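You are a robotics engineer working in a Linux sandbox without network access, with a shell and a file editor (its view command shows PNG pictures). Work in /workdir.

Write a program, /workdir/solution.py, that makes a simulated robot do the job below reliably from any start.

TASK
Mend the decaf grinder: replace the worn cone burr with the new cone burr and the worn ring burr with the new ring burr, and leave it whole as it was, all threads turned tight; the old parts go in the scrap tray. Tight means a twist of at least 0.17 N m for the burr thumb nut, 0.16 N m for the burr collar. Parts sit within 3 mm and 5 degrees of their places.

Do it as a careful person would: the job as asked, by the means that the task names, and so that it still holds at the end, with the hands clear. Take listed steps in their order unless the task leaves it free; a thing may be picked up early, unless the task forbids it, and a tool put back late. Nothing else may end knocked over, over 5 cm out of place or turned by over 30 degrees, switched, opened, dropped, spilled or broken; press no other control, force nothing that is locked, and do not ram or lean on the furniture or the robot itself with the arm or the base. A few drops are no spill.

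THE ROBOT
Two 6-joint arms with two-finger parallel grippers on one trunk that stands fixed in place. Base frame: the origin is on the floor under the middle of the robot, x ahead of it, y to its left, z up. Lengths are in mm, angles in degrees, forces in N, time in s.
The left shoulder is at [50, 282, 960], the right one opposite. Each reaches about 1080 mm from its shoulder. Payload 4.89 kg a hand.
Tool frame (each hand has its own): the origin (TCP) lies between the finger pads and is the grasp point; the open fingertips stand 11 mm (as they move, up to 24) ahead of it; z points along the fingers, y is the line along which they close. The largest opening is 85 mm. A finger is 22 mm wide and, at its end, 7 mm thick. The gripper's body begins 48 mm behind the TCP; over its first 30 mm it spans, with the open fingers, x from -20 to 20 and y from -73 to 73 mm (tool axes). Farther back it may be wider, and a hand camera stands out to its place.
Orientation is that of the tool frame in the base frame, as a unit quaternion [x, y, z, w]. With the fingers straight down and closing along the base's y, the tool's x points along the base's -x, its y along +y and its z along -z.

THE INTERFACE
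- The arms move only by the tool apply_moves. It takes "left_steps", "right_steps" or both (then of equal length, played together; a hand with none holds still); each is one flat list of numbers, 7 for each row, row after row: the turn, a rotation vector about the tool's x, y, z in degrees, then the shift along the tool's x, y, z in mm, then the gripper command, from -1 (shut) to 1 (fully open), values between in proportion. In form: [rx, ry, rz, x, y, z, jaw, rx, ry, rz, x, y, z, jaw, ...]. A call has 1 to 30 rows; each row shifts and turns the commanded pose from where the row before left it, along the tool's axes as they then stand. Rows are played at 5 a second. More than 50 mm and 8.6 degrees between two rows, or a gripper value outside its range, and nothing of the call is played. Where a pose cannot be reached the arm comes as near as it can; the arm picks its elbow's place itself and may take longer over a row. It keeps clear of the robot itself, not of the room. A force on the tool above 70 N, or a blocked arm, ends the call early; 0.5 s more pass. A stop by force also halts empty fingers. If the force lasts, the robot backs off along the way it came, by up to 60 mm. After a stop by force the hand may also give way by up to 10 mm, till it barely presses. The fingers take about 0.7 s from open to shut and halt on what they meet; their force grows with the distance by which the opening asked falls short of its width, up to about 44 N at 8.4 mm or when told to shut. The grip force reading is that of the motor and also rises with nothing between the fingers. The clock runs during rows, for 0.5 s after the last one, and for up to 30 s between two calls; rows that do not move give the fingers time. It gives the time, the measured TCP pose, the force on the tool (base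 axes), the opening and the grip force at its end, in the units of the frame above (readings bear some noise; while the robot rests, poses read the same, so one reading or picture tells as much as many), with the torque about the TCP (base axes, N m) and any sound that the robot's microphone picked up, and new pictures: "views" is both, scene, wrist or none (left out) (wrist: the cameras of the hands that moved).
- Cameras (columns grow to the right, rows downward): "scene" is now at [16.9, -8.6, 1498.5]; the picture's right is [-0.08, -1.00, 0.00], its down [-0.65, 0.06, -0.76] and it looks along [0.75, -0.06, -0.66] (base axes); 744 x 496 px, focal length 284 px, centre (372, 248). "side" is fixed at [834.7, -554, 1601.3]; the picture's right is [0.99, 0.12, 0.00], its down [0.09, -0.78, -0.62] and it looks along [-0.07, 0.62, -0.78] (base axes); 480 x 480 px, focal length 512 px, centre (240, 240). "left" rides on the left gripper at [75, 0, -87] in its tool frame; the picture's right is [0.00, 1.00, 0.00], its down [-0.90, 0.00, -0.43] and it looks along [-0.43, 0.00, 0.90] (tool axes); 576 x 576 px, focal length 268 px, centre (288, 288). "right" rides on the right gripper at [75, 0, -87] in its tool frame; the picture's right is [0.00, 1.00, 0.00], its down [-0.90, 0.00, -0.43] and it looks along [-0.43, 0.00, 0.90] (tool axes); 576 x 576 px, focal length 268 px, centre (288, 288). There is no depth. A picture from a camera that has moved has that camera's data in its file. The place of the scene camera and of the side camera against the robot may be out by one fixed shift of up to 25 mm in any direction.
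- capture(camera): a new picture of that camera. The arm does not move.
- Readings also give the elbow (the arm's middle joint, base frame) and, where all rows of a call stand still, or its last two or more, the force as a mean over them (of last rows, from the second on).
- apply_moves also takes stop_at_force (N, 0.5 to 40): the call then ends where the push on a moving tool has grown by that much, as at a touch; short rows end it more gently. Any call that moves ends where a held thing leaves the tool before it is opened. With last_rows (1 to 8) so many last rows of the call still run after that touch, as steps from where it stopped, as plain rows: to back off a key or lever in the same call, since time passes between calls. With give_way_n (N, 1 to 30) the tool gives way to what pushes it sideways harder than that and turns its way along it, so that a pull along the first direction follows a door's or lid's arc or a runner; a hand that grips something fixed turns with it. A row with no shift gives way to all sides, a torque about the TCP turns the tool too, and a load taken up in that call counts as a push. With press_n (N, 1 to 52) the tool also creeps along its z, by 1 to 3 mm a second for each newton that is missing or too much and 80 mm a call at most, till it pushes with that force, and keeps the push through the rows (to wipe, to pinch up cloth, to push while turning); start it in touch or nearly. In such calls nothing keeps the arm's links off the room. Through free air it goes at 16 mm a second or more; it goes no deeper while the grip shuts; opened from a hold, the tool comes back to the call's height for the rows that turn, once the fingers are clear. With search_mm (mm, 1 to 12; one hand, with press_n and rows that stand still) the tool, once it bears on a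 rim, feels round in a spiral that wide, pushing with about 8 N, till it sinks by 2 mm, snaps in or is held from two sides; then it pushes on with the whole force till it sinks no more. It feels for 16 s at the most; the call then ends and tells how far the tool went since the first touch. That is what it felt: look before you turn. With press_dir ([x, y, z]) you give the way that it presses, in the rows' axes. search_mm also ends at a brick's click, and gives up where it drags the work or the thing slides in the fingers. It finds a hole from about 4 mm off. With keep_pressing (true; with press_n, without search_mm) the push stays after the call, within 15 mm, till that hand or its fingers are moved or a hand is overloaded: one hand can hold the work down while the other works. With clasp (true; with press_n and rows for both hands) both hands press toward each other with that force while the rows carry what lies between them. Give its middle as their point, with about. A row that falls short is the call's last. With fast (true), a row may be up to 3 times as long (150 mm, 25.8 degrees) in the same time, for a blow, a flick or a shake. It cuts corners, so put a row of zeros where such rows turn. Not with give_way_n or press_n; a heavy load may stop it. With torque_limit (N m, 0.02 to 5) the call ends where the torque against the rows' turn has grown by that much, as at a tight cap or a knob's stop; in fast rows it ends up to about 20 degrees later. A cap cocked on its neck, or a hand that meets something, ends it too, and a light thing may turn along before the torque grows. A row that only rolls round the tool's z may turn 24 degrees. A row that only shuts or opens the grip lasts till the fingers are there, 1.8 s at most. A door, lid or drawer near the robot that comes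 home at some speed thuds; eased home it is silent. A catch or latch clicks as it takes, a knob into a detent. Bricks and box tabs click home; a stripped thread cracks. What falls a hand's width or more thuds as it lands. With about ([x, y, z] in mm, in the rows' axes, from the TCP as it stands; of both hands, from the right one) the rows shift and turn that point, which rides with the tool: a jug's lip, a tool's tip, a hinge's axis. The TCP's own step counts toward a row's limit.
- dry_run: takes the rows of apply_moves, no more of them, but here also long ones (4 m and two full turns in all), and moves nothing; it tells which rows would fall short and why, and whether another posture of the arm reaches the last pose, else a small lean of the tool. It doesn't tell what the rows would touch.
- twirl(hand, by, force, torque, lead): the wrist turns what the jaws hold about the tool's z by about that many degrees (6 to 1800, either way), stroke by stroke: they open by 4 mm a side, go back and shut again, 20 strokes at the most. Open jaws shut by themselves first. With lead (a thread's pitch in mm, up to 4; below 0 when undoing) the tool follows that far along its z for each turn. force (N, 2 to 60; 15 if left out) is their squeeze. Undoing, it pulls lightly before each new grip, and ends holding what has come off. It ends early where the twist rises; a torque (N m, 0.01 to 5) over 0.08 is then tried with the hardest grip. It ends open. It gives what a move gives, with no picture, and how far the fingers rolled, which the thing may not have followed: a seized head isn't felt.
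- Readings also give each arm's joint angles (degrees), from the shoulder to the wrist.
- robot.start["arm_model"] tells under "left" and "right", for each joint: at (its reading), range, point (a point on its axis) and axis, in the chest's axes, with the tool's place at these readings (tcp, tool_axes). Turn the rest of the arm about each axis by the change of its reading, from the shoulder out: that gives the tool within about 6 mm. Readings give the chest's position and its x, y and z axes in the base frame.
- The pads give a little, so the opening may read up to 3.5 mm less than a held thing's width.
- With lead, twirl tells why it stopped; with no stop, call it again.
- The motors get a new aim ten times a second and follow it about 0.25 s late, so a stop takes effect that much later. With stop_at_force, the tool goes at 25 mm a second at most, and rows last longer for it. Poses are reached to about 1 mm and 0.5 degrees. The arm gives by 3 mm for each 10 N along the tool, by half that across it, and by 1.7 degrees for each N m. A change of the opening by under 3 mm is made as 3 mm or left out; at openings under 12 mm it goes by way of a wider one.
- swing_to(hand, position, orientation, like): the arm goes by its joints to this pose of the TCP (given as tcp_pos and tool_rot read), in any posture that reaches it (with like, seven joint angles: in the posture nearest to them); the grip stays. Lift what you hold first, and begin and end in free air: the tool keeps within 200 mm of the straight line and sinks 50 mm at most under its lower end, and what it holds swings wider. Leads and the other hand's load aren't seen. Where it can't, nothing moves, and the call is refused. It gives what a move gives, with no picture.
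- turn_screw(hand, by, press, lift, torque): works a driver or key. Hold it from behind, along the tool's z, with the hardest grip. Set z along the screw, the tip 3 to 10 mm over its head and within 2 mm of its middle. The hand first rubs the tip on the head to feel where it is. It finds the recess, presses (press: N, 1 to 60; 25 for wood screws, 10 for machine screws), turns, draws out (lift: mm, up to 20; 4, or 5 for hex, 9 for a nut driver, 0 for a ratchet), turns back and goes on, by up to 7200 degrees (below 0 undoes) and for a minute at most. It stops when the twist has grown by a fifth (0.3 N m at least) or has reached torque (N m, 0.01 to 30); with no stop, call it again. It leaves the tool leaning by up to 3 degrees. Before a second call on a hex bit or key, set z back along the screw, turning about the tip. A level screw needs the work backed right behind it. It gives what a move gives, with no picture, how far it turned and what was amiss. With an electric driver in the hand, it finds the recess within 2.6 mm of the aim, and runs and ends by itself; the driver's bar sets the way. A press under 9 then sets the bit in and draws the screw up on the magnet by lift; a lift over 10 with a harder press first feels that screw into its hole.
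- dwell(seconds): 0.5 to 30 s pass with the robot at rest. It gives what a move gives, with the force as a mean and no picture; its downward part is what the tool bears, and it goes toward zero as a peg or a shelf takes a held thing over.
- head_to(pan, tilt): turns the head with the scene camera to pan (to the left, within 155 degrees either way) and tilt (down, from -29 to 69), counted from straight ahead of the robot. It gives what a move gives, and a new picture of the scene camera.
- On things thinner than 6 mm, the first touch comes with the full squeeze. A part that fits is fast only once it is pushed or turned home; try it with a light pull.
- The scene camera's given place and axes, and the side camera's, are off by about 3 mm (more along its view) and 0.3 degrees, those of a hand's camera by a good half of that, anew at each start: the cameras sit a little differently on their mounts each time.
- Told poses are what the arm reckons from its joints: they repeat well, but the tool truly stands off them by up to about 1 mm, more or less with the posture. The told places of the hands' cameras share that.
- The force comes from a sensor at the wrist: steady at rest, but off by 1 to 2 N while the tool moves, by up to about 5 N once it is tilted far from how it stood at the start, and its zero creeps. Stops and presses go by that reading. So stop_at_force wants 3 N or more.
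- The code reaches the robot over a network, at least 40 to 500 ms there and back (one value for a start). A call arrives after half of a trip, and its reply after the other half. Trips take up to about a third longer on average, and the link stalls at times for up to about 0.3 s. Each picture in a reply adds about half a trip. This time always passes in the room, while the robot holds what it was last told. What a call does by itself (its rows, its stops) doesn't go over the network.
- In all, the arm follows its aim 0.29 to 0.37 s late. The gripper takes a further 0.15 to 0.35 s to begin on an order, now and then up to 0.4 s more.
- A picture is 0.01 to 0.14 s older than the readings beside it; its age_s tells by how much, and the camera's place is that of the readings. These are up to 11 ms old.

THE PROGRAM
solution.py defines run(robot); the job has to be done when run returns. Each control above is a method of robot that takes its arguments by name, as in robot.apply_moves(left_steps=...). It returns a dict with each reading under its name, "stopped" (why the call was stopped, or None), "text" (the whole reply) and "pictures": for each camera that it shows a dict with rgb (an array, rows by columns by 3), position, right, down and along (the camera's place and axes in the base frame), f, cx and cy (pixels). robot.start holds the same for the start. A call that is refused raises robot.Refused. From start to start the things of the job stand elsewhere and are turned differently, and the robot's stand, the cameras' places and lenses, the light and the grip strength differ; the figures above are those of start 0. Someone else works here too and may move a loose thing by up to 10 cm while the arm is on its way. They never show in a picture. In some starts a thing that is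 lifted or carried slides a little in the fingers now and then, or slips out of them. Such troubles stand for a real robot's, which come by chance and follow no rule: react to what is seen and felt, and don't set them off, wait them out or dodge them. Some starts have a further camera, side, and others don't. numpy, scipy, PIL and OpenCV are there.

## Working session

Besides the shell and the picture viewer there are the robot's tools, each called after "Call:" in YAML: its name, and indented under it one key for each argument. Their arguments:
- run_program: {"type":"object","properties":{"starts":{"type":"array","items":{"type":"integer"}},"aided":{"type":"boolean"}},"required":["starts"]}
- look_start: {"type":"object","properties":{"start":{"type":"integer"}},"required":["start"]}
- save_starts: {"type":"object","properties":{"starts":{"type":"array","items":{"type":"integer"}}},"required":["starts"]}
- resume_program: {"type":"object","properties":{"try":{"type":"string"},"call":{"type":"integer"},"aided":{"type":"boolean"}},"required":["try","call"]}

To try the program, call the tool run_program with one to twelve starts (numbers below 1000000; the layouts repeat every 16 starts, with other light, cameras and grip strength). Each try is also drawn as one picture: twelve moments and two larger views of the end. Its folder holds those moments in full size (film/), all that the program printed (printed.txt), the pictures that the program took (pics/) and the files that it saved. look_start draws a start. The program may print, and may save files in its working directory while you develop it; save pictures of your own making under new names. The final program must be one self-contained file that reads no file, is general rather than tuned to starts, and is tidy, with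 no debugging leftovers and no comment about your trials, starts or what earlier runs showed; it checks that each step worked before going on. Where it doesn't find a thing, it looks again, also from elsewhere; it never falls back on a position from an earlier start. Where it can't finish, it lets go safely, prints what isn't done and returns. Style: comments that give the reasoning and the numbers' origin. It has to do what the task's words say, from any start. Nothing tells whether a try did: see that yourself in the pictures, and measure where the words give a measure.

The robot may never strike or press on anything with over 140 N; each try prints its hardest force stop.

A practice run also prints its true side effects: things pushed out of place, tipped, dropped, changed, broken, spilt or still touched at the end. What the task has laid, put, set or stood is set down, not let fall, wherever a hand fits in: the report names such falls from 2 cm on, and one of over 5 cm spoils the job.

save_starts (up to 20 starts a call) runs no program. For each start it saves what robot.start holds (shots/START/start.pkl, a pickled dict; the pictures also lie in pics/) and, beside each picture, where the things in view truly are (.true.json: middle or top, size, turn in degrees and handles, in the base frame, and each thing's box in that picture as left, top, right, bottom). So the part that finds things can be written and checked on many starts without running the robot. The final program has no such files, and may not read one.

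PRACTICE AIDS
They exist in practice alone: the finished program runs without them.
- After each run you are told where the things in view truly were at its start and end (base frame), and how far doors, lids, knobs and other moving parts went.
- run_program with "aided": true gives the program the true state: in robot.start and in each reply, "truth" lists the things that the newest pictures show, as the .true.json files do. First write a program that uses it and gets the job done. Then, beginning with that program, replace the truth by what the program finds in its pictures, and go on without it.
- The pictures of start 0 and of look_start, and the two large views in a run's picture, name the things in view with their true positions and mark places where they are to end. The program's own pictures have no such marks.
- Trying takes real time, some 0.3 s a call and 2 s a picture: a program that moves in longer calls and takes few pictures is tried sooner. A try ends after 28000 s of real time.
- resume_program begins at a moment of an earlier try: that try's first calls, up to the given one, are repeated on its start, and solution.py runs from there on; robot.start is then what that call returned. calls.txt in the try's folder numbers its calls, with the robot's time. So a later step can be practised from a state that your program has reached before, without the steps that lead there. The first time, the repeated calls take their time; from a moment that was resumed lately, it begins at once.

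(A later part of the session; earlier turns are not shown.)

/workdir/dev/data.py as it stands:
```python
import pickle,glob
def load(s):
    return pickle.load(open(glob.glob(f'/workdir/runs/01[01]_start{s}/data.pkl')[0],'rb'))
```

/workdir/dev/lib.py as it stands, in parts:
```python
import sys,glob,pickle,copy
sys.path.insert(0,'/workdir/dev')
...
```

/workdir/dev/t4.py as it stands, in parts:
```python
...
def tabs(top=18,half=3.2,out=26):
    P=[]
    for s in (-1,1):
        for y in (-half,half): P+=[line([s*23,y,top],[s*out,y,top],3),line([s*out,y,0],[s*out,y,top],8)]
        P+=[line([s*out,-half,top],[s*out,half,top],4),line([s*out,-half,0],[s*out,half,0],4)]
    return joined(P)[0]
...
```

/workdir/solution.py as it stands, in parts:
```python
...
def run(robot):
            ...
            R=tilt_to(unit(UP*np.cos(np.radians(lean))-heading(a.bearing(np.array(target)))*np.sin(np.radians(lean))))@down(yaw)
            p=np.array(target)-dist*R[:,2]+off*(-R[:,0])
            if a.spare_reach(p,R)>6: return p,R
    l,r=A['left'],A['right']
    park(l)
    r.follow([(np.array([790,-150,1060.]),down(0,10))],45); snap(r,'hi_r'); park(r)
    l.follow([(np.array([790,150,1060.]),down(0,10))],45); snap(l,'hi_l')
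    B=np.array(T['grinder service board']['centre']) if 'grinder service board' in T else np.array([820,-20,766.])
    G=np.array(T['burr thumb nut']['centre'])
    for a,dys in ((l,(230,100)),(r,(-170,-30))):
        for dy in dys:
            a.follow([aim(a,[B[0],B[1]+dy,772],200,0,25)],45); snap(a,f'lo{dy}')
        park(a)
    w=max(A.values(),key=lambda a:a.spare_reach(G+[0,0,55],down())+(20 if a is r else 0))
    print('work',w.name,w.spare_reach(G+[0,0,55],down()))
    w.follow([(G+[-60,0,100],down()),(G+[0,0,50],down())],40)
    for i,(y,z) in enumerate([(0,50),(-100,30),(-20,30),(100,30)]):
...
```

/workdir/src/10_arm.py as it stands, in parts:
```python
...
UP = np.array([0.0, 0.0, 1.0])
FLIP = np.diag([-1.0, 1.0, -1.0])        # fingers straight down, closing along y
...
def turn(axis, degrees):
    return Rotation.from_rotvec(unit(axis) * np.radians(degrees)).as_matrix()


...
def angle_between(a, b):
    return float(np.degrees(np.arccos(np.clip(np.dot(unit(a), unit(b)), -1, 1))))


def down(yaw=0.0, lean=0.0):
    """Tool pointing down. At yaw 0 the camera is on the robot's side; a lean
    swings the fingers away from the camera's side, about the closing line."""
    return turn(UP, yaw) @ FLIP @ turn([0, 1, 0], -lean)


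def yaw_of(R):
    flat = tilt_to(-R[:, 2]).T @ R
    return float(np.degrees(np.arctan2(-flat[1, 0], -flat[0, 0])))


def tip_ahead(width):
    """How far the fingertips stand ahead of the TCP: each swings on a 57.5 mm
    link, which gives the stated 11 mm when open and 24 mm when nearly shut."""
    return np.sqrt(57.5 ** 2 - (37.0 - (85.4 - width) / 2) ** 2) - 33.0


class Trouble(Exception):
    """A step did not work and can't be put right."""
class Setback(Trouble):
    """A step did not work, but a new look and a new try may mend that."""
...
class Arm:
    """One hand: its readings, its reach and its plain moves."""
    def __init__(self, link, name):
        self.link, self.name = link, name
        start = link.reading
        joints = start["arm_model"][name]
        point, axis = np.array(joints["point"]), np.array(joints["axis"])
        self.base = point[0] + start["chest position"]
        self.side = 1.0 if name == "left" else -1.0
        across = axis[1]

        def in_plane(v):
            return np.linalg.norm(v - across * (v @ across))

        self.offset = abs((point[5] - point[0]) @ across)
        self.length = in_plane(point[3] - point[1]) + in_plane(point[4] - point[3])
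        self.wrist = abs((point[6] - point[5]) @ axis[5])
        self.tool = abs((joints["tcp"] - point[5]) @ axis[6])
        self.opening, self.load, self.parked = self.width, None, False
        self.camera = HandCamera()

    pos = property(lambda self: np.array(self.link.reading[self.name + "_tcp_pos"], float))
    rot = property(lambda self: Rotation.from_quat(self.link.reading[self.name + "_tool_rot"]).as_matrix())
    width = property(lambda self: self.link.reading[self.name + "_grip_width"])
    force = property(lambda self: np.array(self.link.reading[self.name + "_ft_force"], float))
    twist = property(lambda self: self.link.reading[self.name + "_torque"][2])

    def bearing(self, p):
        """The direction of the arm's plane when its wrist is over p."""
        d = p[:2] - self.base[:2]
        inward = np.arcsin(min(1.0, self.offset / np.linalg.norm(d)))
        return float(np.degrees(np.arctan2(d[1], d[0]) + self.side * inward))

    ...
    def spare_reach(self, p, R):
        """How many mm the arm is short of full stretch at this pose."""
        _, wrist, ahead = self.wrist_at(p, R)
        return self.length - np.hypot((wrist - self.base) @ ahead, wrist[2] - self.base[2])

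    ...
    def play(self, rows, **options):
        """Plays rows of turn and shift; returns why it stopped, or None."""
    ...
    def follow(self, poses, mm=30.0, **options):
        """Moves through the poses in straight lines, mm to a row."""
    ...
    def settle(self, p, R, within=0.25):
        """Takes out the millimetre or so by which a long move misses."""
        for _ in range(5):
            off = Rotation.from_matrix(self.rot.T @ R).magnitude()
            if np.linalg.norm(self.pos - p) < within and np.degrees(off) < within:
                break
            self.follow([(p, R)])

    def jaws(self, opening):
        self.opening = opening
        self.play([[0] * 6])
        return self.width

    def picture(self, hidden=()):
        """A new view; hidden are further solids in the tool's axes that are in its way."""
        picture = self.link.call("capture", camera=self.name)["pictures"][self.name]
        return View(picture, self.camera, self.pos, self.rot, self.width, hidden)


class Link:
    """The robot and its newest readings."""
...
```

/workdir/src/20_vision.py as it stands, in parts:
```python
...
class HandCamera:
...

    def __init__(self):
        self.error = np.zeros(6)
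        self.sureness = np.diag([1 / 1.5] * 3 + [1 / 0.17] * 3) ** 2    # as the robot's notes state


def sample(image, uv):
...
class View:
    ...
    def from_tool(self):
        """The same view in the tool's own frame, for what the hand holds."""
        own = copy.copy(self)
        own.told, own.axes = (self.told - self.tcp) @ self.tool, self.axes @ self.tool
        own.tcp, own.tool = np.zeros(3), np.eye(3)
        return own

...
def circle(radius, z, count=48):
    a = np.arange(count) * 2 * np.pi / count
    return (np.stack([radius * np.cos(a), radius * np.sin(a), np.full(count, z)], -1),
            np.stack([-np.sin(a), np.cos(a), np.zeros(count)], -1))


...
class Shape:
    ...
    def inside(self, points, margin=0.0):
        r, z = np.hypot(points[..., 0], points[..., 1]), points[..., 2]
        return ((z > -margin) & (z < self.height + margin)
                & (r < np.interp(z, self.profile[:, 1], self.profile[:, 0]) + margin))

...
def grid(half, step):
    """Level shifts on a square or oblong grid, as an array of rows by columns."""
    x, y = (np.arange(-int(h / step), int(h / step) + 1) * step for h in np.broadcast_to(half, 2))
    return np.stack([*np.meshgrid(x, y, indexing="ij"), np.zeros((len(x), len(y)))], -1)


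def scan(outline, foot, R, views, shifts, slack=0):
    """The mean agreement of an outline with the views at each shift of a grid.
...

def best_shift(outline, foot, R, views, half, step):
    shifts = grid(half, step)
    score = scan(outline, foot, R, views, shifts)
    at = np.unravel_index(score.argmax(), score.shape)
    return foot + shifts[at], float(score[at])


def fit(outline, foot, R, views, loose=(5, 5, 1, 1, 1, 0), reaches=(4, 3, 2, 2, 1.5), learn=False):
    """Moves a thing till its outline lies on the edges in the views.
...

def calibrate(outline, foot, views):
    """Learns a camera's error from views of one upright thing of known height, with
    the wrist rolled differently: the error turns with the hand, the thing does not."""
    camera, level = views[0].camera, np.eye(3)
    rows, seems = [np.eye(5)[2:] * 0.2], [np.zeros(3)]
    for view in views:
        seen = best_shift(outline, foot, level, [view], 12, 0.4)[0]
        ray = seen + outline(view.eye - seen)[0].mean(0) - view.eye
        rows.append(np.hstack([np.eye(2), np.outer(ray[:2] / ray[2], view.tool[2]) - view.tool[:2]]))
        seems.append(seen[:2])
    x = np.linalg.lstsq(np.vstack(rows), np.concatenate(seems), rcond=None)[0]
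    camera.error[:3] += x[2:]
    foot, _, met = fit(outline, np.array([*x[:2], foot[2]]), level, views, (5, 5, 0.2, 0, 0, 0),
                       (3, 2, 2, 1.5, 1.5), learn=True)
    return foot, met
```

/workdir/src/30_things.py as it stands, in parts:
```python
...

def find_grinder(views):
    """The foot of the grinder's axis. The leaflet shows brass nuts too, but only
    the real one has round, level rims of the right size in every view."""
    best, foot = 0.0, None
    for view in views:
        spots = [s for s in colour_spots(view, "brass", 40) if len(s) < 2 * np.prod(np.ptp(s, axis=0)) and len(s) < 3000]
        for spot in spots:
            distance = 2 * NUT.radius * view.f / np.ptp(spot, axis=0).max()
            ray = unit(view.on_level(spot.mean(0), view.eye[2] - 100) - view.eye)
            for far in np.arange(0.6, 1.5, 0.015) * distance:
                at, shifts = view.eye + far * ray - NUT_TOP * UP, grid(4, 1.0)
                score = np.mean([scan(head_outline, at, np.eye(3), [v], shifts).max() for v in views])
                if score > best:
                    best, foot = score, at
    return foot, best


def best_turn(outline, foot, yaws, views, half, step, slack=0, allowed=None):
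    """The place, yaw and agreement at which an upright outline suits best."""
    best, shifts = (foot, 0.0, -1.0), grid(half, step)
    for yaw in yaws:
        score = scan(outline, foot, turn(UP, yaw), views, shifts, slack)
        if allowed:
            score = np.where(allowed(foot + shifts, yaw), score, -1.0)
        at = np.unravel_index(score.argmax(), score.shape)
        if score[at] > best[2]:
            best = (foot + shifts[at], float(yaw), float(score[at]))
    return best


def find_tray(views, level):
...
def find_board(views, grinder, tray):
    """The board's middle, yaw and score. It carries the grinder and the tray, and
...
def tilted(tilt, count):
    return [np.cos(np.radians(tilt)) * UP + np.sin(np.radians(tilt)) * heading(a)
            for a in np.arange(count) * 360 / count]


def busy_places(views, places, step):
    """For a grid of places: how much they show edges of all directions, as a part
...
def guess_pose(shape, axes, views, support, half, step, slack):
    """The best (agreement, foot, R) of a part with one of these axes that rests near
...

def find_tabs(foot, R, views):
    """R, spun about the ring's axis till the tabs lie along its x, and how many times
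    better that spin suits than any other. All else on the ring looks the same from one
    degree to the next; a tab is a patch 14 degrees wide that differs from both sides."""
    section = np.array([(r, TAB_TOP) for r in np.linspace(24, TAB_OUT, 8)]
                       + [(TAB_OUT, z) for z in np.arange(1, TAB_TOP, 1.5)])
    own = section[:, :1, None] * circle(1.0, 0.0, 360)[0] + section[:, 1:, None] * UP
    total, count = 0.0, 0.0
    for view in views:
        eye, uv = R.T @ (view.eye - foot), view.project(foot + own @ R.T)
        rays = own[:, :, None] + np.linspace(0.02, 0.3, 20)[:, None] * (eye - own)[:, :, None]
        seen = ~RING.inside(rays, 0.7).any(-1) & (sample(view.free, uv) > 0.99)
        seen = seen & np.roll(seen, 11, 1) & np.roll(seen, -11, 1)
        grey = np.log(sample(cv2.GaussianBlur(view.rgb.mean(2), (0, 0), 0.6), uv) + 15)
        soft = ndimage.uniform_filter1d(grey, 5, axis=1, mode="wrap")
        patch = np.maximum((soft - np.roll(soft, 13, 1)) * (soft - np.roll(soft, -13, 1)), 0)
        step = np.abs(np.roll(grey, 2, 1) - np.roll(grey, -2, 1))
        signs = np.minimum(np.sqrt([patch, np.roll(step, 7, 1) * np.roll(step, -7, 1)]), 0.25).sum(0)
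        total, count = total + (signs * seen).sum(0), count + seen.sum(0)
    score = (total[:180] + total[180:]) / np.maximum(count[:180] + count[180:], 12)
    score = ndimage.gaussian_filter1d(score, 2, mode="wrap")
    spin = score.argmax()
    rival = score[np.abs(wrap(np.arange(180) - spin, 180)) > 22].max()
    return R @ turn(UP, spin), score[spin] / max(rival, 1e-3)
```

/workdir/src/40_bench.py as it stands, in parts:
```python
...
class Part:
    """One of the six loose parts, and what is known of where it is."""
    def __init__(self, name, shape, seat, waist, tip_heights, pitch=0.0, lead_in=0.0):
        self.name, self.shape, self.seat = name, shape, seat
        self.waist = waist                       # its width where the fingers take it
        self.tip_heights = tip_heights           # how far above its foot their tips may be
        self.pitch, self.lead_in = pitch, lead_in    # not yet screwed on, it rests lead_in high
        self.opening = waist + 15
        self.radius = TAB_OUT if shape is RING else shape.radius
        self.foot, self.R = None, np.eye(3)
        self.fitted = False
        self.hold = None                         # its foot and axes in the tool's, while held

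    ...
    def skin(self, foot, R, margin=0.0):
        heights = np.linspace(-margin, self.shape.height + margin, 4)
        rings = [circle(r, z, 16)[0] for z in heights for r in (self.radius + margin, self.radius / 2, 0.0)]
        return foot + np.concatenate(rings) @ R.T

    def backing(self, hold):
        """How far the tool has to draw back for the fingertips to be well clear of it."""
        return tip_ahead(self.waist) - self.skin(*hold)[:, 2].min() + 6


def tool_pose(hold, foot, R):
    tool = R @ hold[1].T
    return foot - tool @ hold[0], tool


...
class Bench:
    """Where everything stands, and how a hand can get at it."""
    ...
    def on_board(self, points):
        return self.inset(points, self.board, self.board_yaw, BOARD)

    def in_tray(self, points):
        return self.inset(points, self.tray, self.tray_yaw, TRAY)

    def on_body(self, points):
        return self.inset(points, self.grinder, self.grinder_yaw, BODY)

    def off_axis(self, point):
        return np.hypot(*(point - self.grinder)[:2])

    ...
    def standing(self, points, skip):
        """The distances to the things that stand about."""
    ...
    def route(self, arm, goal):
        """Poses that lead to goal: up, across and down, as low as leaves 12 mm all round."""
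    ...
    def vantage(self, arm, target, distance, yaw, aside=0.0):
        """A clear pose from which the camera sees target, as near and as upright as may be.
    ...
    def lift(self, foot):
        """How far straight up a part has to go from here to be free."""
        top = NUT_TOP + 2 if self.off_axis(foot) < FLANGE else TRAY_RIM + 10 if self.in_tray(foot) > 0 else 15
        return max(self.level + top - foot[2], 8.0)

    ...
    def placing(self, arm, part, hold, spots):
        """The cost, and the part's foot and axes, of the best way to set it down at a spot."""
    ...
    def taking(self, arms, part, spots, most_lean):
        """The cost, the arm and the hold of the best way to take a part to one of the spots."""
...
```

```bash
cd /workdir; cat > src/50_look.py <<'EOF'

# ---------------------------------------------------------------- looking round

class Scout:
    """Moves the hands about and keeps the picture of the bench up to date."""

    def __init__(self, robot, parts):
        self.link = Link(robot)
        self.arms = [Arm(self.link, name) for name in ("left", "right")]
        self.bench, self.worker = Bench(parts), None

    def move(self, arm, p, R, mm=25.0, **options):
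        """A straight move; says whether it was stopped. A part that slips out is a setback."""
        stopped = arm.follow([(p, R)], mm, **options)
        self.check_grip(arm)
        return stopped

    def check_grip(self, arm):
        part = arm.load
        if part and arm.width < part.waist - 5:
            part.foot, part.R = self.bench.ground(arm.pos + arm.rot @ part.hold[0]), np.eye(3)
            part.hold, part.fell, arm.load = None, True, None
            raise Setback("the %s slipped out of the fingers" % part.name)

    def travel(self, arm, p, R):
        for other in self.arms:
            if other is not arm:
                self.park(other)
        self.go(arm, p, R)

    def go(self, arm, p, R):
        arm.parked = False
        for via, Q in self.bench.route(arm, (p, R)):
            if np.linalg.norm(via - arm.pos) > 1.5 or np.abs(Q - arm.rot).max() > 0.03:
                stopped = self.move(arm, via, Q, 25 if arm.load else 40)
                if stopped:
                    raise Setback("the %s hand was stopped: %s" % (arm.name, stopped))

    def park(self, arm):
        if not arm.parked:
            self.go(arm, arm.rest, FLIP)
            arm.parked = True

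    def look(self, arm, target, distance, yaw=0.0, aside=0.0):
        if not arm.load and arm.opening < 80:
            arm.jaws(85)
        self.travel(arm, *self.bench.vantage(arm, target, distance, yaw, aside))
        return arm.picture([arm.load.skin(*arm.load.hold, 4.0)] if arm.load else [])

    def arm_for(self, place):
        """The working hand if it gets there with a lean of some 15 degrees, else the nearer."""
        return max(self.arms, key=lambda arm: min(arm.spare_reach(place + 50 * UP, FLIP) + 60, 0)
                   + (arm is self.worker))

    def set_grinder(self, foot):
        self.bench.grinder = foot
        for part in self.bench.parts:
            if part.fitted:
                part.foot, part.R = foot + part.seat * UP, turn(UP, self.bench.grinder_yaw)

    def overview(self):
        """Views of the whole table, from well above anything on it, and the grinder in them."""
        for arm in self.arms:
            arm.jaws(85)
            arm.follow([(arm.rest, FLIP)], 40)
        for x, y, lean in ((790, 150, 10), (700, 100, 20), (760, 260, 5)):
            views = []
            for arm in self.arms:
                arm.follow([(np.array([x, arm.side * y, 1060.0]), down(0, lean))], 40)
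                views.append(arm.picture())
                arm.follow([(arm.rest, FLIP)], 40)
                arm.parked = True
            foot, score = find_grinder(views)
            if score > 0.45:
                self.set_grinder(foot)
                return views
        raise Trouble("the grinder was not found")

    def measure_grinder(self):
        """Finds the grinder's axis and height, and the error of both cameras with it."""
        bench = self.bench
        arm = self.worker = max(self.arms, key=lambda arm: arm.spare_reach(bench.grinder + 160 * UP, FLIP))
        foot, score = find_grinder([self.look(arm, bench.grinder + NUT_TOP * UP, 90, yaw, 25) for yaw in (-60, 60)])
        if score < 0.5:
            raise Setback("that was not the grinder")
        self.set_grinder(foot)
        # A camera's height is the one error that rolling the wrist doesn't show, so the nut is touched.
        arm.jaws(0)
        top, R = foot + (NUT_TOP + tip_ahead(0)) * UP, down(arm.bearing(foot))
        self.travel(arm, top + 16 * UP, R)
        touched = self.move(arm, top - 12 * UP, R, 1.5, stop_at_force=4)
        self.set_grinder(foot + (arm.pos - top)[2] * UP)
        self.move(arm, arm.pos + 16 * UP, R)
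        if not touched:
            raise Setback("the nut was not felt")
        for arm in sorted(self.arms, key=lambda arm: arm is self.worker):
            views = [self.look(arm, bench.grinder + NUT_TOP * UP, far, yaw)
                     for far, yaw in ((45, 40), (28, 105), (28, -10), (28, -105))]
            arm.camera.reset()
            foot, met = calibrate(nut_outline, bench.grinder + NUT_SEAT * UP, views)
            self.set_grinder(foot - NUT_SEAT * UP)
        if met < 0.45:
            raise Setback("the nut's outline does not fit")
        return views

    def measure_yaw(self, near, others=()):
        """The turn of the grinder's body, which is also that of the slots for the ring's tabs."""
        bench = self.bench
        _, yaw, _ = best_turn(body_outline, bench.grinder, np.arange(0, 360, 2), [*near, *others], 0, 1.5)
        _, R, _ = fit(body_outline, bench.grinder, turn(UP, yaw), near, (1, 1, 1, 0, 0, 3), (5, 4, 3, 3))
        bench.grinder_yaw = float(np.degrees(np.arctan2(R[1, 0], R[0, 0])))
        self.set_grinder(bench.grinder)

    def measure_board(self, views):
        bench = self.bench
        tray, tray_yaw, score = find_tray(views, bench.level)
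        if score < 0.5:
            raise Setback("the scrap tray was not found")
        board, board_yaw, _ = find_board(views, bench.grinder, tray)
        bench.tray, bench.tray_yaw, bench.board, bench.board_yaw = tray, tray_yaw, board, board_yaw

    def sweep(self, back=0.0, yaw=0.0):
        """Views along the board, near enough to tell the parts."""
        places = self.bench.board + np.array([[back, y, 0] for y in (220, 80, -60, -200)]) @ turn(UP, self.bench.board_yaw).T
        nearest = [max(self.arms, key=lambda arm: arm.spare_reach(p, FLIP)) for p in places]
        return [self.look(arm, p, 200, yaw, 25) for arm, p in zip(nearest, places)]

    def survey(self):
        """Finds the grinder, the tray and the board; returns views of the board."""
        for _ in range(3):
            try:
                high = self.overview()
                near = self.measure_grinder()
                self.measure_board(high)
                low = self.sweep()
                self.measure_board(high + low)
                self.measure_yaw(near, low)
                return high + low
            except Setback as why:
                print("looking again:", why)
        raise Trouble("the bench could not be made out")

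    def flange_outline(self, eye):
        """The bright flange's rim, as far as the parts on the grinder leave it to be seen."""
        points, tangents = circle(FLANGE, BURR_SEAT, 72)
        rays = points[:, None] + np.linspace(0.01, 0.4, 40)[:, None] * (eye - points)[:, None]
        seen = np.ones(len(points), bool)
        for part in self.bench.parts:
            if part.fitted:
                seen &= ~part.shape.inside(rays - part.seat * UP, 1.0).any(1)
        return points[seen], tangents[seen]

    def check_grinder(self):
        """Makes sure that the grinder stands where it stood, or finds it anew."""
        bench, arm, level = self.bench, self.worker, np.eye(3)
        view = self.look(arm, bench.grinder + BURR_SEAT * UP, 85, 0, 50 if arm.load else 30)
        foot, score = best_shift(self.flange_outline, bench.grinder, level, [view], 5, 0.25)
        if score > 0.5 and bench.off_axis(foot) < 0.9:
            return
        if score <= 0.5 or bench.off_axis(foot) > 4:
            views = [self.look(arm, bench.grinder + BURR_SEAT * UP, 170, yaw, 50) for yaw in (-50, 50)]
            foot, score = best_shift(self.flange_outline, bench.grinder, level, views, 120, 1.0)
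            if score < 0.45:
                raise Setback("the grinder is not to be seen")
            self.set_grinder(foot)
        views = [self.look(arm, foot + BURR_SEAT * UP, 85, yaw, 50) for yaw in (-90, 0, 90)]
        self.set_grinder(fit(self.flange_outline, foot, level, views, (3, 3, 0, 0, 0, 0))[0])
        self.measure_yaw(views)

    def check_tray(self, arm):
        bench = self.bench
        view = self.look(arm, bench.tray, 130, 0, 70)
        tray, yaw, score = best_turn(tray_outline, bench.tray, bench.tray_yaw + np.arange(-3, 4), [view], 6, 0.75)
        if score < 0.6:
            tray, yaw, score = find_tray(self.sweep(), bench.level)
            if score < 0.5:
                raise Setback("the scrap tray is not to be seen")
            for part in bench.parts:
                if part.foot is not None and bench.in_tray(part.foot) > 0:
                    part.foot = tray + turn(UP, yaw - bench.tray_yaw) @ (part.foot - bench.tray)
        bench.tray, bench.tray_yaw = tray, yaw

    def is_bare(self, arm, part, spot):
        """Whether nothing has been moved on to this spot of the board; notes it if so."""
        view = self.look(arm, spot, 130, 0, 70)
        places = spot + 13 * UP + grid(70, 2.0)
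        busy = busy_places([view], places, 2.0)
        busy[(np.linalg.norm(places - spot, axis=-1) > part.radius + 25) | (self.bench.standing(places, part) < 25)] = 0
        if busy.max() < 0.35:
            return True
        self.bench.strays.append(self.bench.ground(places[np.unravel_index(busy.argmax(), busy.shape)]))
        return False

    def ways_to_lie(self, part, near):
        """Sets of axes that a part may have here, each with what it rests on; likeliest first."""
        bench = self.bench
        ground = bench.ground(near)
        yield [UP], ground
        if abs(bench.on_board(near)) < part.radius + 15:
            table = ground + (bench.level - BOARD_THICK - ground[2]) * UP
            yield [UP], table + (BOARD_THICK if ground[2] < bench.level - 1 else 0) * UP
            yield tilted(16, 12) + tilted(32, 24), table

    def inspect(self, part, near):
        """Looks for a part close to this place, from three sides; says whether it is there."""
        shape, arm = part.shape, self.arm_for(near)
        target = self.bench.ground(near) + shape.height / 2 * UP
        views = [self.look(arm, target, 60, yaw) for yaw in (-70, 0, 70)]
        best = (0.0, None, None)
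        for axes, support in self.ways_to_lie(part, near):
            _, foot, R = guess_pose(shape, axes, views, support, 22, 0.8, 1)
            if foot is None:
                continue
            loose = (3, 3, 0.5, 0, 0, 0) if len(axes) == 1 else (3, 3, 3, 8, 8, 8)
            foot, R, _ = fit(shape.outline, foot, R, views, loose, (5, 4, 3, 2, 1.5))
            score = best_shift(shape.outline, foot, R, views, 0, 1)[1]
            best = max(best, (score, foot, R), key=lambda b: b[0])
            if score > 0.7:
                break
        score, foot, R = best
        if score < 0.55:
            return False
        if shape is RING:
            R, _ = find_tabs(foot, R, views)
        part.foot, part.R = foot, R
        self.bench.strays = [s for s in self.bench.strays if np.linalg.norm(s - foot) > 45]
        return True

    def candidates(self, part, views):
        """The places in these views that might be the part, likeliest first."""
        bench = self.bench
        places = bench.ground(bench.board + grid(BOARD / 2 + 60, 2.0) @ turn(UP, bench.board_yaw).T) + 13 * UP
        busy = busy_places(views, places, 2.0)
        strays, bench.strays = bench.strays, []
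        busy[(bench.standing(places, part) < 8) | (bench.on_body(places) > -8)] = 0
        bench.strays = strays
        peaks = (busy == ndimage.maximum_filter(busy, 13)) & (busy > 0.2)
        ranked = []
        for i in np.argsort(-busy[peaks])[:8]:
            place = bench.ground(places[peaks][i])
            score, foot, _ = max((guess_pose(part.shape, axes, views, support, 20, 1.5, 1)
                                  for axes, support in self.ways_to_lie(part, place)), key=lambda g: g[0])
            ranked.append((score + busy[peaks][i] / 4, foot if score > 0.55 else place))
        return [place for _, place in sorted(ranked, key=lambda r: -r[0])[:4]]

    def search(self, part, views=None):
        """Finds a part anywhere on the board, looking from other places if need be."""
        last, part.foot = part.foot, None
        for back, yaw in ((0, 0), (70, 60), (-70, -60)):
            for place in self.candidates(part, views or self.sweep(back, yaw)):
                try:
                    if self.inspect(part, place):
                        return
                except Setback as why:
                    print("passing over a place:", why)
            views = None
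        part.foot = last
        raise Trouble("the %s was not found" % part.name)

    def gauge(self, part, view):
        """How far above its seat a part stands on the grinder's axis, and how well it shows."""
        seat, level = self.bench.grinder + part.seat * UP, np.eye(3)
        shifts = np.arange(-2, 16, 0.25)[:, None, None] * UP
        score = scan(part.shape.outline, seat, level, [view], shifts)[:, 0]
        foot, _, _ = fit(part.shape.outline, seat + shifts[score.argmax(), 0], level, [view],
                         (0.2, 0.2, 3, 0, 0, 0), (2, 1.5, 1.5))
        return (foot - seat)[2], score.max()

    def check_hold(self, arm, part):
        """Sees how the part sits between the fingers; returns how far its foot has crept.
        The pads centre it, so it can only slide across and along them, or pivot."""
        view, (foot, R), outline = arm.picture().from_tool(), part.hold, part.shape.outline
        shifts = grid(10, 0.5)[..., [0, 2, 1]]
        best = (-1.0, foot, R)
        for pivot in range(-24, 25, 3):
            Q = turn([0, 1, 0], pivot) @ R
            score = scan(outline, foot, Q, [view], shifts) - (np.linalg.norm(shifts, axis=-1) + abs(pivot) / 3) / 150
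            at = np.unravel_index(score.argmax(), score.shape)
            best = max(best, (score[at], foot + shifts[at], Q), key=lambda b: b[0])
        slid = np.linalg.norm(best[1] - foot) > 1.6 or angle_between(best[2][:, 2], R[:, 2]) > 4
        start, loose = (best[1:], (3, 0.3, 3, 0, 5, 0)) if slid else ((foot, R), (1, 0.3, 0.15, 0, 0.3, 0))
        part.hold = fit(outline, *start, [view], loose, (3, 2, 1.5, 1.5))[:2]
        return np.linalg.norm(part.hold[0] - foot)
EOF
cat > src/60_work.py <<'EOF'

# ---------------------------------------------------------------- the work

class Mender(Scout):
    """Takes parts off, sets them down and fits them."""

    def locate(self, part):
        """Brings a part's place up to date, and notes when it sits on its seat."""
        bench = self.bench
        if part.fitted:
            self.check_grinder()
            return
        if bench.off_axis(part.foot) < 3:
            rise, score = self.gauge(part, self.look(self.worker, part.middle, 45))
            if score > 0.4:
                part.foot, part.R = bench.grinder + (part.seat + rise) * UP, turn(UP, bench.grinder_yaw)
                part.fitted = rise < part.lead_in + 2.5
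                return
        if not self.inspect(part, part.middle):
            self.search(part)

    def plan(self, part, goal, relays):
        """The arm, the hold and the next stop. Where no hand can both take the part and
        bring it to its goal without much leaning, it goes by way of the board."""
        bench = self.bench
        takers = [self.worker] if part.fitted else self.arms
        bringers = [self.worker] if goal == "seat" else takers
        spots = bench.spots(part, goal, [self.worker])
        direct, way = bench.taking(bringers, part, spots, 25 if goal == "seat" else 40)
        if direct < 30 + 30 * relays or goal == "board" and way:
            return (*way, goal)
        cost, other_way = bench.taking(takers, part, bench.spots(part, "relay", self.arms), 50)
        if way and direct < cost + 15:
            return (*way, goal)
        if other_way is None:
            raise Trouble("there is no way to take the %s" % part.name)
        return (*other_way, "relay")

    def pick(self, arm, part, hold):
        p, tool = tool_pose(hold, part.foot, part.R)
        back = part.backing(hold) * tool[:, 2]
        self.travel(arm, p - back, tool)
        arm.jaws(part.opening)
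        if not part.fitted:
            foot, score = best_shift(part.shape.outline, part.foot, part.R, [arm.picture()], 6, 0.3)
            if score < 0.4 or np.linalg.norm(foot - part.foot) > 4:
                raise Setback("the %s is no longer where it was" % part.name)
            p, part.foot = p + foot - part.foot, foot
        arm.settle(p - back, tool, 0.6)
        blocked = self.move(arm, p, tool, 4, stop_at_force=6)
        if not blocked and part.fitted and part.pitch:
            self.unscrew(part, hold)
        if blocked or abs(arm.jaws(part.waist - 10) - part.waist) > 3:
            arm.jaws(part.opening)
            self.move(arm, arm.pos - back, arm.rot)
            raise Setback("the fingers did not close on the %s" % part.name)
        foot, R = (part.foot - arm.pos) @ arm.rot, arm.rot.T @ part.R
        square = turn([1, 0, 0], np.degrees(np.arctan2(R[1, 2], R[2, 2])) + 180) if abs(R[2, 2]) > 0.5 else np.eye(3)
        part.hold, part.fitted, arm.load = (foot * [1, 0, 1], square @ R), False, part
        if self.move(arm, arm.pos + self.bench.lift(part.foot) * UP, arm.rot, 4, stop_at_force=25):
            raise Setback("the %s does not come free" % part.name)

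    def put(self, arm, part, goal):
        bench, looked = self.bench, False
        for _ in range(8):
            spots = bench.spots(part, goal, self.arms if goal == "relay" else [self.worker])
            pose = bench.placing(arm, part, part.hold, spots)[1]
            if pose is None:
                raise Setback("the %s can't be set down as it is held" % part.name)
            if not looked:
                looked = self.check_place(arm, part, goal, pose[0])
                continue
            p, tool = tool_pose(part.hold, *pose)
            self.travel(arm, p + bench.lift(pose[0]) * UP, tool)
            if self.check_hold(arm, part) > 1.6:
                continue
            if self.lower(arm, part, *pose, seat=goal == "seat"):
                self.release(arm)
                return
            if goal != "seat":
                bench.strays.append(pose[0])
        raise Setback("the %s would not go down on to its place" % part.name)

    def check_place(self, arm, part, goal, spot):
        if goal == "seat":
            self.check_grinder()
        elif goal == "tray":
            self.check_tray(arm)
        else:
            return self.is_bare(arm, part, spot)
        return True

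    def lower(self, arm, part, foot, R, seat):
        """Lowers a part till it rests. If it rests too high, it is lifted again."""
        p, tool = tool_pose(part.hold, foot, R)
        above = p + self.bench.lift(foot) * UP
        arm.settle(above, tool, 0.4 if seat else 1.0)
        touched = self.move(arm, p - 6 * UP, tool, 2, stop_at_force=4)
        if seat and touched and arm.pos[2] > p[2] + 2.5:
            self.feel_in(arm, part, p)
        if touched and arm.pos[2] < p[2] + 2.5:
            return True
        self.move(arm, np.array([*arm.pos[:2], above[2]]), tool, 5)
        return False

    def feel_in(self, arm, part, home):
        """Feels for the way on to the seat. A ring whose tabs ride on the holder's wall is
        turned to and fro; anything else bears on a rim and is moved round in a spiral."""
        axis = -UP @ arm.rot
        press = {"press_n": 5, "press_dir": axis.tolist()}
        if part.shape is RING and arm.pos[2] - home[2] < HOLDER_TOP - BURR_SEAT + 1.5:
            for degrees in (4, -8, 12, -16):
                rows = [[*(axis * np.sign(degrees)), 0, 0, 0]] * abs(degrees)
                arm.play(rows, about=part.hold[0].tolist(), torque_limit=0.15, **press)
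                if arm.pos[2] < home[2] + 2.5:
                    break
        if arm.pos[2] > home[2] + 2.5:
            arm.play([[0] * 6] * 3, **{**press, "press_n": 8, "search_mm": 4})
        self.check_grip(arm)

    def release(self, arm):
        part, hold = arm.load, arm.load.hold
        part.foot, part.R = arm.pos + arm.rot @ hold[0], arm.rot @ hold[1]
        part.hold, part.fell, arm.load = None, False, None
        arm.jaws(part.opening)
        self.move(arm, arm.pos - part.backing(hold) * arm.rot[:, 2], arm.rot, 10)

    def empty_hands(self):
        """Sets down whatever is held, on free board if it can."""
        for arm in self.arms:
            for _ in range(2):
                try:
                    if arm.load:
                        self.put(arm, arm.load, "board")
                except Setback as why:
                    print("while setting down:", why)
            if arm.load:
                arm.follow([(arm.pos - (arm.pos[2] - self.bench.level) * UP, arm.rot)], 3, stop_at_force=4)
                self.release(arm)

    def deliver(self, part, goal):
        """Brings a part to its "seat", into the "tray" or on to the "board"."""
        relays = 0
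        for _ in range(12):
            try:
                self.locate(part)
                if goal == "seat" and part.fitted:
                    return
                arm, hold, stop = self.plan(part, goal, relays)
                self.pick(arm, part, hold)
                self.put(arm, part, stop)
                if stop == goal != "seat":
                    return
                relays += stop == "relay"
            except Setback as why:
                print("trying again:", why)
                self.empty_hands()
        raise Trouble("the %s could not be brought to the %s" % (part.name, goal))

    def twirl(self, **arguments):
        """Turns what the working hand is round; returns why that ended."""
        arm = self.worker
        stopped = self.link.call("twirl", hand=arm.name, **arguments)["stopped"] or ""
        arm.opening = arm.width
        return stopped

    def centre_on(self, part, yaw=None):
        """Sets the open fingers square round a threaded part again, since the hand drifts
        a little with each stroke. Returns how far the part stands above its seat."""
        arm, bench = self.worker, self.bench
        arm.jaws(part.opening)
        rise, score = self.gauge(part, arm.picture())
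        if score < 0.35:
            self.move(arm, arm.pos + (part.shape.height + 10) * UP, arm.rot, 5)
            part.fitted = False
            raise Setback("the %s is not to be seen on its thread" % part.name)
        part.foot = bench.grinder + (part.seat + rise) * UP
        p = part.foot + (part.tip_heights[0] + tip_ahead(part.waist)) * UP
        R = down(yaw_of(arm.rot) if yaw is None else yaw)
        arm.follow([(p, R)])
        arm.settle(p, R, 0.5)
        return rise

    def unscrew(self, part, hold):
        """Undoes a threaded part; ends with the part free and in the fingers."""
        arm, rise, effort = self.worker, part.foot[2] - self.bench.level - part.seat, {"force": 25}
        for _ in range(12):
            above = arm.pos[2] - part.foot[2]
            if "come off" in self.twirl(by=-1800, lead=-part.pitch, **effort):
                part.foot = np.array([*self.bench.grinder[:2], arm.pos[2] - above])
                return
            before, rise = rise, self.centre_on(part)
            effort = {"force": 25} if rise > before + part.pitch / 2 else {"force": 45, "torque": 1.0}
        raise Trouble("the %s does not come off" % part.name)

    def start_thread(self, part):
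        """Half a turn under a light push makes the thread take."""
        arm = self.worker
        self.centre_on(part, arm.bearing(part.foot) + 90)
        arm.jaws(part.waist - 10)
        arm.play([[0] * 6] * 3, press_n=5)
        arm.play([[0, 0, 20, 0, 0, 0]] * 9, press_n=5, torque_limit=0.15)

    def tighten(self, part):
        """Screws a part down; says whether it came tight on its seat."""
        arm = self.worker
        p = part.foot + (part.tip_heights[0] + tip_ahead(part.waist)) * UP
        R = down(arm.bearing(p) + 90)
        self.travel(arm, p + (part.shape.height + 5) * UP, R)
        arm.jaws(part.opening)
        arm.settle(p + (part.shape.height + 5) * UP, R, 0.6)
        if self.move(arm, p, R, 4, stop_at_force=6):
            raise Setback("the fingers do not go round the %s" % part.name)
        self.start_thread(part)
        rise, tight = self.centre_on(part), False
        for _ in range(10):
            tight = "torque" in self.twirl(by=1800, force=25, lead=part.pitch, torque=TIGHT)
            before, rise = rise, self.centre_on(part)
            if tight:
                break
            if rise > before - part.pitch / 2 and rise > part.lead_in - 2:
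                self.start_thread(part)
                rise = self.centre_on(part)
        self.move(arm, arm.pos + (part.shape.height + 5) * UP, arm.rot, 10)
        return tight and rise < 1.5

    def screw_on(self, part):
        """Fits a threaded part. One that binds before it is down is taken off and started afresh."""
        for _ in range(3):
            self.deliver(part, "seat")
            try:
                if self.tighten(part):
                    return
            except Setback as why:
                print("trying again:", why)
            self.deliver(part, "board")
        raise Trouble("the %s does not go tight on its seat" % part.name)
EOF
cat > src/90_run.py <<'EOF'

def run(robot):
    # Waists are the parts' widths where they are taken. The lowest tip height keeps the
    # fingers off what is under the part; higher ones are for a leaning hand.
    collar = Part("collar", COLLAR, COLLAR_SEAT, 60.0, (10, 13, 16, 19), pitch=2.0, lead_in=6.0)
    nut = Part("nut", NUT, NUT_SEAT, 25.2, (3, 5, 7, 9), pitch=1.25, lead_in=7.5)
    worn_ring, new_ring = (Part(age + " ring burr", RING, BURR_SEAT, 45.8, (9, 12, 14, 16)) for age in ("worn", "new"))
    worn_cone, new_cone = (Part(age + " cone burr", CONE, BURR_SEAT, 18.6, (18,)) for age in ("worn", "new"))
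    for part in (collar, worn_ring, nut, worn_cone):
        part.fitted = True
    mender = Mender(robot, [collar, worn_ring, nut, worn_cone, new_cone, new_ring])

    def find_things():
        views = mender.survey()
        for part in (new_ring, new_cone):
            mender.search(part, views)

    steps = [("find the grinder and the new burrs", find_things),
             ("take the collar off", lambda: mender.deliver(collar, "board")),
             ("put the worn ring burr in the tray", lambda: mender.deliver(worn_ring, "tray")),
             ("take the nut off", lambda: mender.deliver(nut, "board")),
             ("put the worn cone burr in the tray", lambda: mender.deliver(worn_cone, "tray")),
             ("fit the new cone burr", lambda: mender.deliver(new_cone, "seat")),
             ("screw the nut tight", lambda: mender.screw_on(nut)),
             ("fit the new ring burr", lambda: mender.deliver(new_ring, "seat")),
             ("screw the collar tight", lambda: mender.screw_on(collar))]
    try:
        while steps:
            steps[0][1]()
            print("done:", steps.pop(0)[0])
    except (Trouble, robot.Refused) as why:
        print("stopping:", why)
        print("not done:", "; ".join(name for name, _ in steps))
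    try:
        if mender.bench.grinder is not None:
            mender.empty_hands()
            for arm in mender.arms:
                mender.park(arm)
    except (Trouble, robot.Refused) as why:
        print("the hands could not be drawn back:", why)
EOF
python - <<'EOF'
p='/workdir/src/10_arm.py'; s=open(p).read()
s=s.replace("        self.opening, self.load, self.parked = self.width, None, False\n","        self.opening, self.load, self.parked = self.width, None, False\n        self.rest = np.array([560.0, 380.0 * self.side, 1080.0])    # high, and out of the other's way\n")
open(p,'w').write(s)
p='/workdir/src/20_vision.py'; s=open(p).read()
s=s.replace("    def __init__(self):\n        self.error","    def __init__(self):\n        self.reset()\n\n    def reset(self):\n        self.error")
open(p,'w').write(s)
p='/workdir/src/40_bench.py'; s=open(p).read()
s=s.replace("        self.fitted = False\n","        self.fitted = self.fell = False\n")
open(p,'w').write(s)
p='/workdir/src/60_work.py'; s=open(p).read()
s=s.replace("class Mender(Scout):","TIGHT = 0.25        # N m: half as much again as the task's 0.16 and 0.17, for the sensor's drift\n\n\nclass Mender(Scout):")
open(p,'w').write(s)
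EOF
cat > dev/hooks.py <<'EOF'


# ======== dev hooks
import pickle, time as _time, os, sys, traceback
np.set_printoptions(precision=1, suppress=True, linewidth=200)
_S = dict(n=0, truth={}, pics=0, link=None)
_print = print
def log(*a):
    L = _S['link']
    _print(f"[{_S['n']} t{L.reading['time'] if L else 0:.0f}]", *a)
def print(*a): log('##', *a)
_call = Link.call
def call(self, control, **k):
    _S['link'] = self
    r = _call(self, control, **k); _S['n'] += 1
    for t in r.get('truth') or []: _S['truth'][t['name']] = t
    extra = ' | '.join(l for l in r['text'].split('\n') if not l.startswith(('left_', 'right_', 'chest', 'head', 'time', 'stopped')) and control != 'capture')
    if r['stopped'] or extra:
        h = k.get('hand') or ('left' if 'left_steps' in k else 'right')
        log('   ', control, {a: b for a, b in k.items() if a not in ('left_steps', 'right_steps', 'hand', 'press_dir', 'about')}, r[h + '_tcp_pos'], 'F', r[h + '_ft_force'], 'T', r[h + '_torque'][2], 'w', r[h + '_grip_width'], '|', (r['stopped'] or '')[:70], '|', extra[:150])
    return r
Link.call = call
_NAMES = {'collar': 'burr collar', 'nut': 'burr thumb nut'}
def true_of(part):
    t = _S['truth'].get(_NAMES.get(part.name, part.name))
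    return f"true {t['centre']} y{t['yaw']} t{t.get('tilt')}" if t else ''
def wrap_(owner, name, after):
    f = owner[name] if isinstance(owner, dict) else getattr(owner, name)
    def g(*a, **k):
        r = f(*a, **k); s = after(r, *a, **k)
        if s: log(name, s)
        return r
    if isinstance(owner, dict): owner[name] = g
    else: setattr(owner, name, g)
G = globals()
def caller(): return sys._getframe(3).f_code.co_name
_pic = Arm.picture
def picture(self, hidden=()):
    v = _pic(self, hidden); p = self.link.reading['pictures'][self.name]
    pickle.dump(dict({k: p[k] for k in ('position', 'right', 'down', 'along', 'f', 'cx', 'cy')}, jpg=cv2.imencode('.png', np.asarray(p['rgb']))[1], hand=self.name, tcp=self.pos, R=self.rot, width=self.width, error=self.camera.error.copy(), hidden=hidden, truth=self.link.reading.get('truth'), hold=self.load and self.load.hold, load=self.load and self.load.name), open(f"v{_S['n']}.pkl", 'wb'))
    return v
Arm.picture = picture
def yw(R): return round(float(np.degrees(np.arctan2(R[1, 0], R[0, 0]))), 1)
def hold_s(h): return f"{h[0]} pivot {np.degrees(np.arctan2(h[1][0, 2], -h[1][2, 2])):.1f}"
wrap_(G, 'find_grinder', lambda r, v: f"{r[0]} {r[1]:.2f}")
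wrap_(G, 'calibrate', lambda r, o, f, v: f"{r[0]} {r[1]:.2f} {v[0].camera.error[:3]}")
wrap_(G, 'find_tabs', lambda r, *a: f"{yw(r[0])} x{r[1]:.1f}")
wrap_(G, 'best_shift', lambda r, o, f, *a: caller() != 'calibrate' and f"{caller()} {r[0] - f} {r[1]:.2f}")
wrap_(G, 'best_turn', lambda r, o, f, *a: caller() == 'check_tray' and f"tray {r[0] - f} {r[1]:.1f} {r[2]:.2f}")
wrap_(Scout, 'measure_yaw', lambda r, s, *a: f"{s.bench.grinder_yaw:.1f} board {s.bench.board} {s.bench.board_yaw:.1f} tray {s.bench.tray} {s.bench.tray_yaw:.1f} worker {s.worker.name}")
wrap_(Scout, 'inspect', lambda r, s, p, n: f"{p.name} near {n} {r} " + (f"{p.middle} tilt {angle_between(p.R[:, 2], UP):.0f} {true_of(p)}" if r else ''))
wrap_(Scout, 'is_bare', lambda r, s, a, p, spot: f"{spot} {r}")
wrap_(Scout, 'gauge', lambda r, s, p, v: f"{p.name} {r[0]:.2f} q {r[1]:.2f} {true_of(p)}")
wrap_(Scout, 'check_hold', lambda r, s, a, p: f"{p.name} crept {r:.1f} {hold_s(p.hold)} mid {a.pos + a.rot @ (p.hold[0] + p.hold[1][:, 2] * p.shape.height / 2)} {true_of(p)}")
wrap_(Mender, 'plan', lambda r, s, p, g, n: f"{p.name} -> {r[2]} by {r[0].name} {hold_s(r[1])}")
wrap_(Mender, 'pick', lambda r, s, a, p, h: f"{p.name} w {a.width} {hold_s(p.hold)}")
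wrap_(Mender, 'lower', lambda r, s, a, p, f, R, seat: f"{p.name} {r} at {f} off {a.pos + a.rot @ p.hold[0] - f}")
_RESUME = None
def checkpoint(name):
    f = getattr(Mender, name)
    def g(self, part, *a):
        if sys._getframe(1).f_code.co_name == '<lambda>':
            key = (name, part.name, *a)
            if _RESUME and not _S.get('resumed'):
                st = pickle.load(open(_RESUME, 'rb'))
                if st['key'] != key: return
                _S['resumed'] = True; _S['n'] = st['n']
                for p, d in zip(self.bench.parts, st['parts']): p.__dict__.update(d)
                self.bench.__dict__.update(st['bench'])
                for arm, (e, o, pk) in zip(self.arms, st['arms']): arm.camera.error, arm.opening, arm.parked = e, o, pk
                self.worker = self.arms[st['worker']]
            log('=====', *key)
            pickle.dump(dict(key=key, n=_S['n'], parts=[{k: getattr(p, k) for k in ('foot', 'R', 'fitted', 'fell')} for p in self.bench.parts], bench={k: v for k, v in self.bench.__dict__.items() if k != 'parts'}, arms=[(x.camera.error, x.opening, x.parked) for x in self.arms], worker=self.arms.index(self.worker)), open(f"state{_S['n']}.pkl", 'wb'))
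        return f(self, part, *a)
    setattr(Mender, name, g)
checkpoint('deliver'); checkpoint('screw_on')
_run = run
def run(robot):
    if _RESUME:
        Scout.survey = lambda s: None
        _search = Scout.search
        Scout.search = lambda s, *a: _search(s, *a) if _S.get('resumed') else None
    t = _time.time()
    try: _run(robot)
    except Exception: _print(traceback.format_exc())
    log('END real', round(_time.time() - t), 'cpu', round(_time.process_time()))
EOF
cat > build.sh <<'EOF'
#!/bin/bash
# build.sh [dev [state.pkl]]
cd /workdir
python - "$@" <<'PY'
import sys,glob
s='\n'.join(open(f).read() for f in sorted(glob.glob('src/*.py'))).replace('\n\n\n\n','\n\n\n')
if len(sys.argv)>1:
    h=open('dev/hooks.py').read()
    if len(sys.argv)>2: h=h.replace('_RESUME = None',f'_RESUME = "/workdir/{sys.argv[2]}"')
    s+=h
open('solution.py','w').write(s)
compile(s,'solution.py','exec')
PY
EOF
chmod +x build.sh; ./build.sh dev; sed -i 's/^import sys,glob,pickle,copy/import sys,glob,pickle,copy,functools/' dev/lib.py; wc -l solution.py
```

```text
1605 solution.py
```

Call:
run_program:
  starts: [0]
  aided: true

```text
start 0: the program ran to its end; ended at 1173 s after 475 calls; force stops 0; side effects: none; picture: runs/012_start0/film.png
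truly, at the start (base frame, mm): grinder motor unit middle [838.0, -68.0, 829.0], turned -52.0 degrees; new cone burr middle [714.0, 13.0, 785.0], turned -160.0 degrees; new ring burr middle [783.0, 110.0, 784.0], turned 129.0 degrees; burr thumb nut middle [845.0, -63.0, 881.0], turned -52.0 degrees; burr collar middle [845.0, -63.0, 869.0], turned -52.0 degrees; worn ring burr middle [845.0, -63.0, 860.0], turned -52.0 degrees; burr scrap top [797.0, -240.0, 776.0], turned -89.0 degrees; scrap tray middle [797.0, -240.0, 784.0], turned -89.0 degrees
truly, at the end (base frame, mm): grinder motor unit middle [838.0, -68.0, 829.0], turned -52.0 degrees; new cone burr middle [714.0, 13.0, 785.0], turned -160.0 degrees; new ring burr middle [783.0, 110.0, 784.0], turned 129.0 degrees; burr thumb nut middle [855.0, 31.0, 779.0], turned 102.0 degrees; burr collar middle [913.0, -194.0, 791.0], turned -68.0 degrees; worn cone burr middle [845.0, -63.0, 861.0], turned -52.0 degrees; worn ring burr middle [805.0, -236.0, 788.0], turned -37.0 degrees; burr scrap top [797.0, -240.0, 776.0], turned -89.0 degrees; scrap tray middle [797.0, -240.0, 784.0], turned -89.0 degrees
.1 |  | right joints allow a turn about the tool's z of: [100.0, -240.0]
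[459 t1142]     apply_moves {} [665.4, 270.5, 833.1] F [0.9, -0.2, -0.3] T -0.01 w 85.1 |  | right joints allow a turn about the tool's z of: [170.0, -170.0]
[460 t1143]     apply_moves {} [665.3, 270.5, 827.0] F [1.8, -0.9, 0.5] T 0.02 w 85.1 |  | right joints allow a turn about the tool's z of: [170.0, -170.0]
[462 t1144]     apply_moves {} [665.3, 270.4, 833.3] F [1.7, -0.7, -0.3] T -0.01 w 85.1 |  | right joints allow a turn about the tool's z of: [170.0, -170.0]
[463 t1147]     apply_moves {} [665.5, 270.4, 835.8] F [1.2, -0.1, -0.1] T -0.01 w 85.1 |  | right joints allow a turn about the tool's z of: [240.0, -100.0]
[464 t1149]     apply_moves {} [665.5, 270.3, 826.6] F [1.3, -0.8, 0.1] T 0.01 w 85.1 |  | right joints allow a turn about the tool's z of: [240.0, -100.0]
[465 t1149] best_shift inspect [0. 0. 0.] 0.11
[465 t1149] inspect nut near [667.9 272.2 759.5] False 
[466 t1150]     apply_moves {} [665.5, 270.2, 835.0] F [2.0, -0.8, 0.2] T 0.0 w 85.1 |  | right joints allow a turn about the tool's z of: [240.0, -100.0]
[467 t1155]     apply_moves {} [557.2, -379.7, 1080.4] F [1.4, -0.6, 0.6] T -0.01 w 85.1 |  | right joints allow a turn about the tool's z of: [180.0, -160.0]
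[468 t1156]     apply_moves {} [560.2, -379.7, 1079.2] F [0.9, 0.0, 0.7] T -0.02 w 85.1 |  | right joints allow a turn about the tool's z of: [180.0, -160.0]
[469 t1159]     apply_moves {} [852.7, 255.1, 838.7] F [0.5, 1.0, 0.3] T 0.01 w 85.1 |  | left joints allow a turn about the tool's z of: [100.0, -240.0]
[471 t1162]     apply_moves {} [852.0, 254.5, 839.3] F [0.3, 0.6, 0.4] T 0.01 w 85.1 |  | left joints allow a turn about the tool's z of: [170.0, -170.0]
[473 t1165]     apply_moves {} [851.8, 253.3, 839.3] F [-0.2, 0.3, 0.7] T 0.02 w 85.1 |  | left joints allow a turn about the tool's z of: [240.0, -100.0]
[474 t1165] best_shift inspect [0. 0. 0.] 0.10
[474 t1165] best_shift inspect [0. 0. 0.] 0.10
[474 t1165] best_shift inspect [0. 0. 0.] 0.12
[474 t1165] inspect nut near [852.  253.8 771.5] False 
[474 t1165] ## stopping: the nut was not found
[474 t1165] ## not done: take the nut off; put the worn cone burr in the tray; fit the new cone burr; screw the nut tight; fit the new ring burr; screw the collar tight
[475 t1173]     apply_moves {} [560.3, 381.0, 1080.1] F [0.1, 0.5, -0.4] T 0.01 w 85.1 |  | left joints allow a turn about the tool's z of: [160.0, -180.0]
[475 t1173] END real 1402 cpu 101
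```

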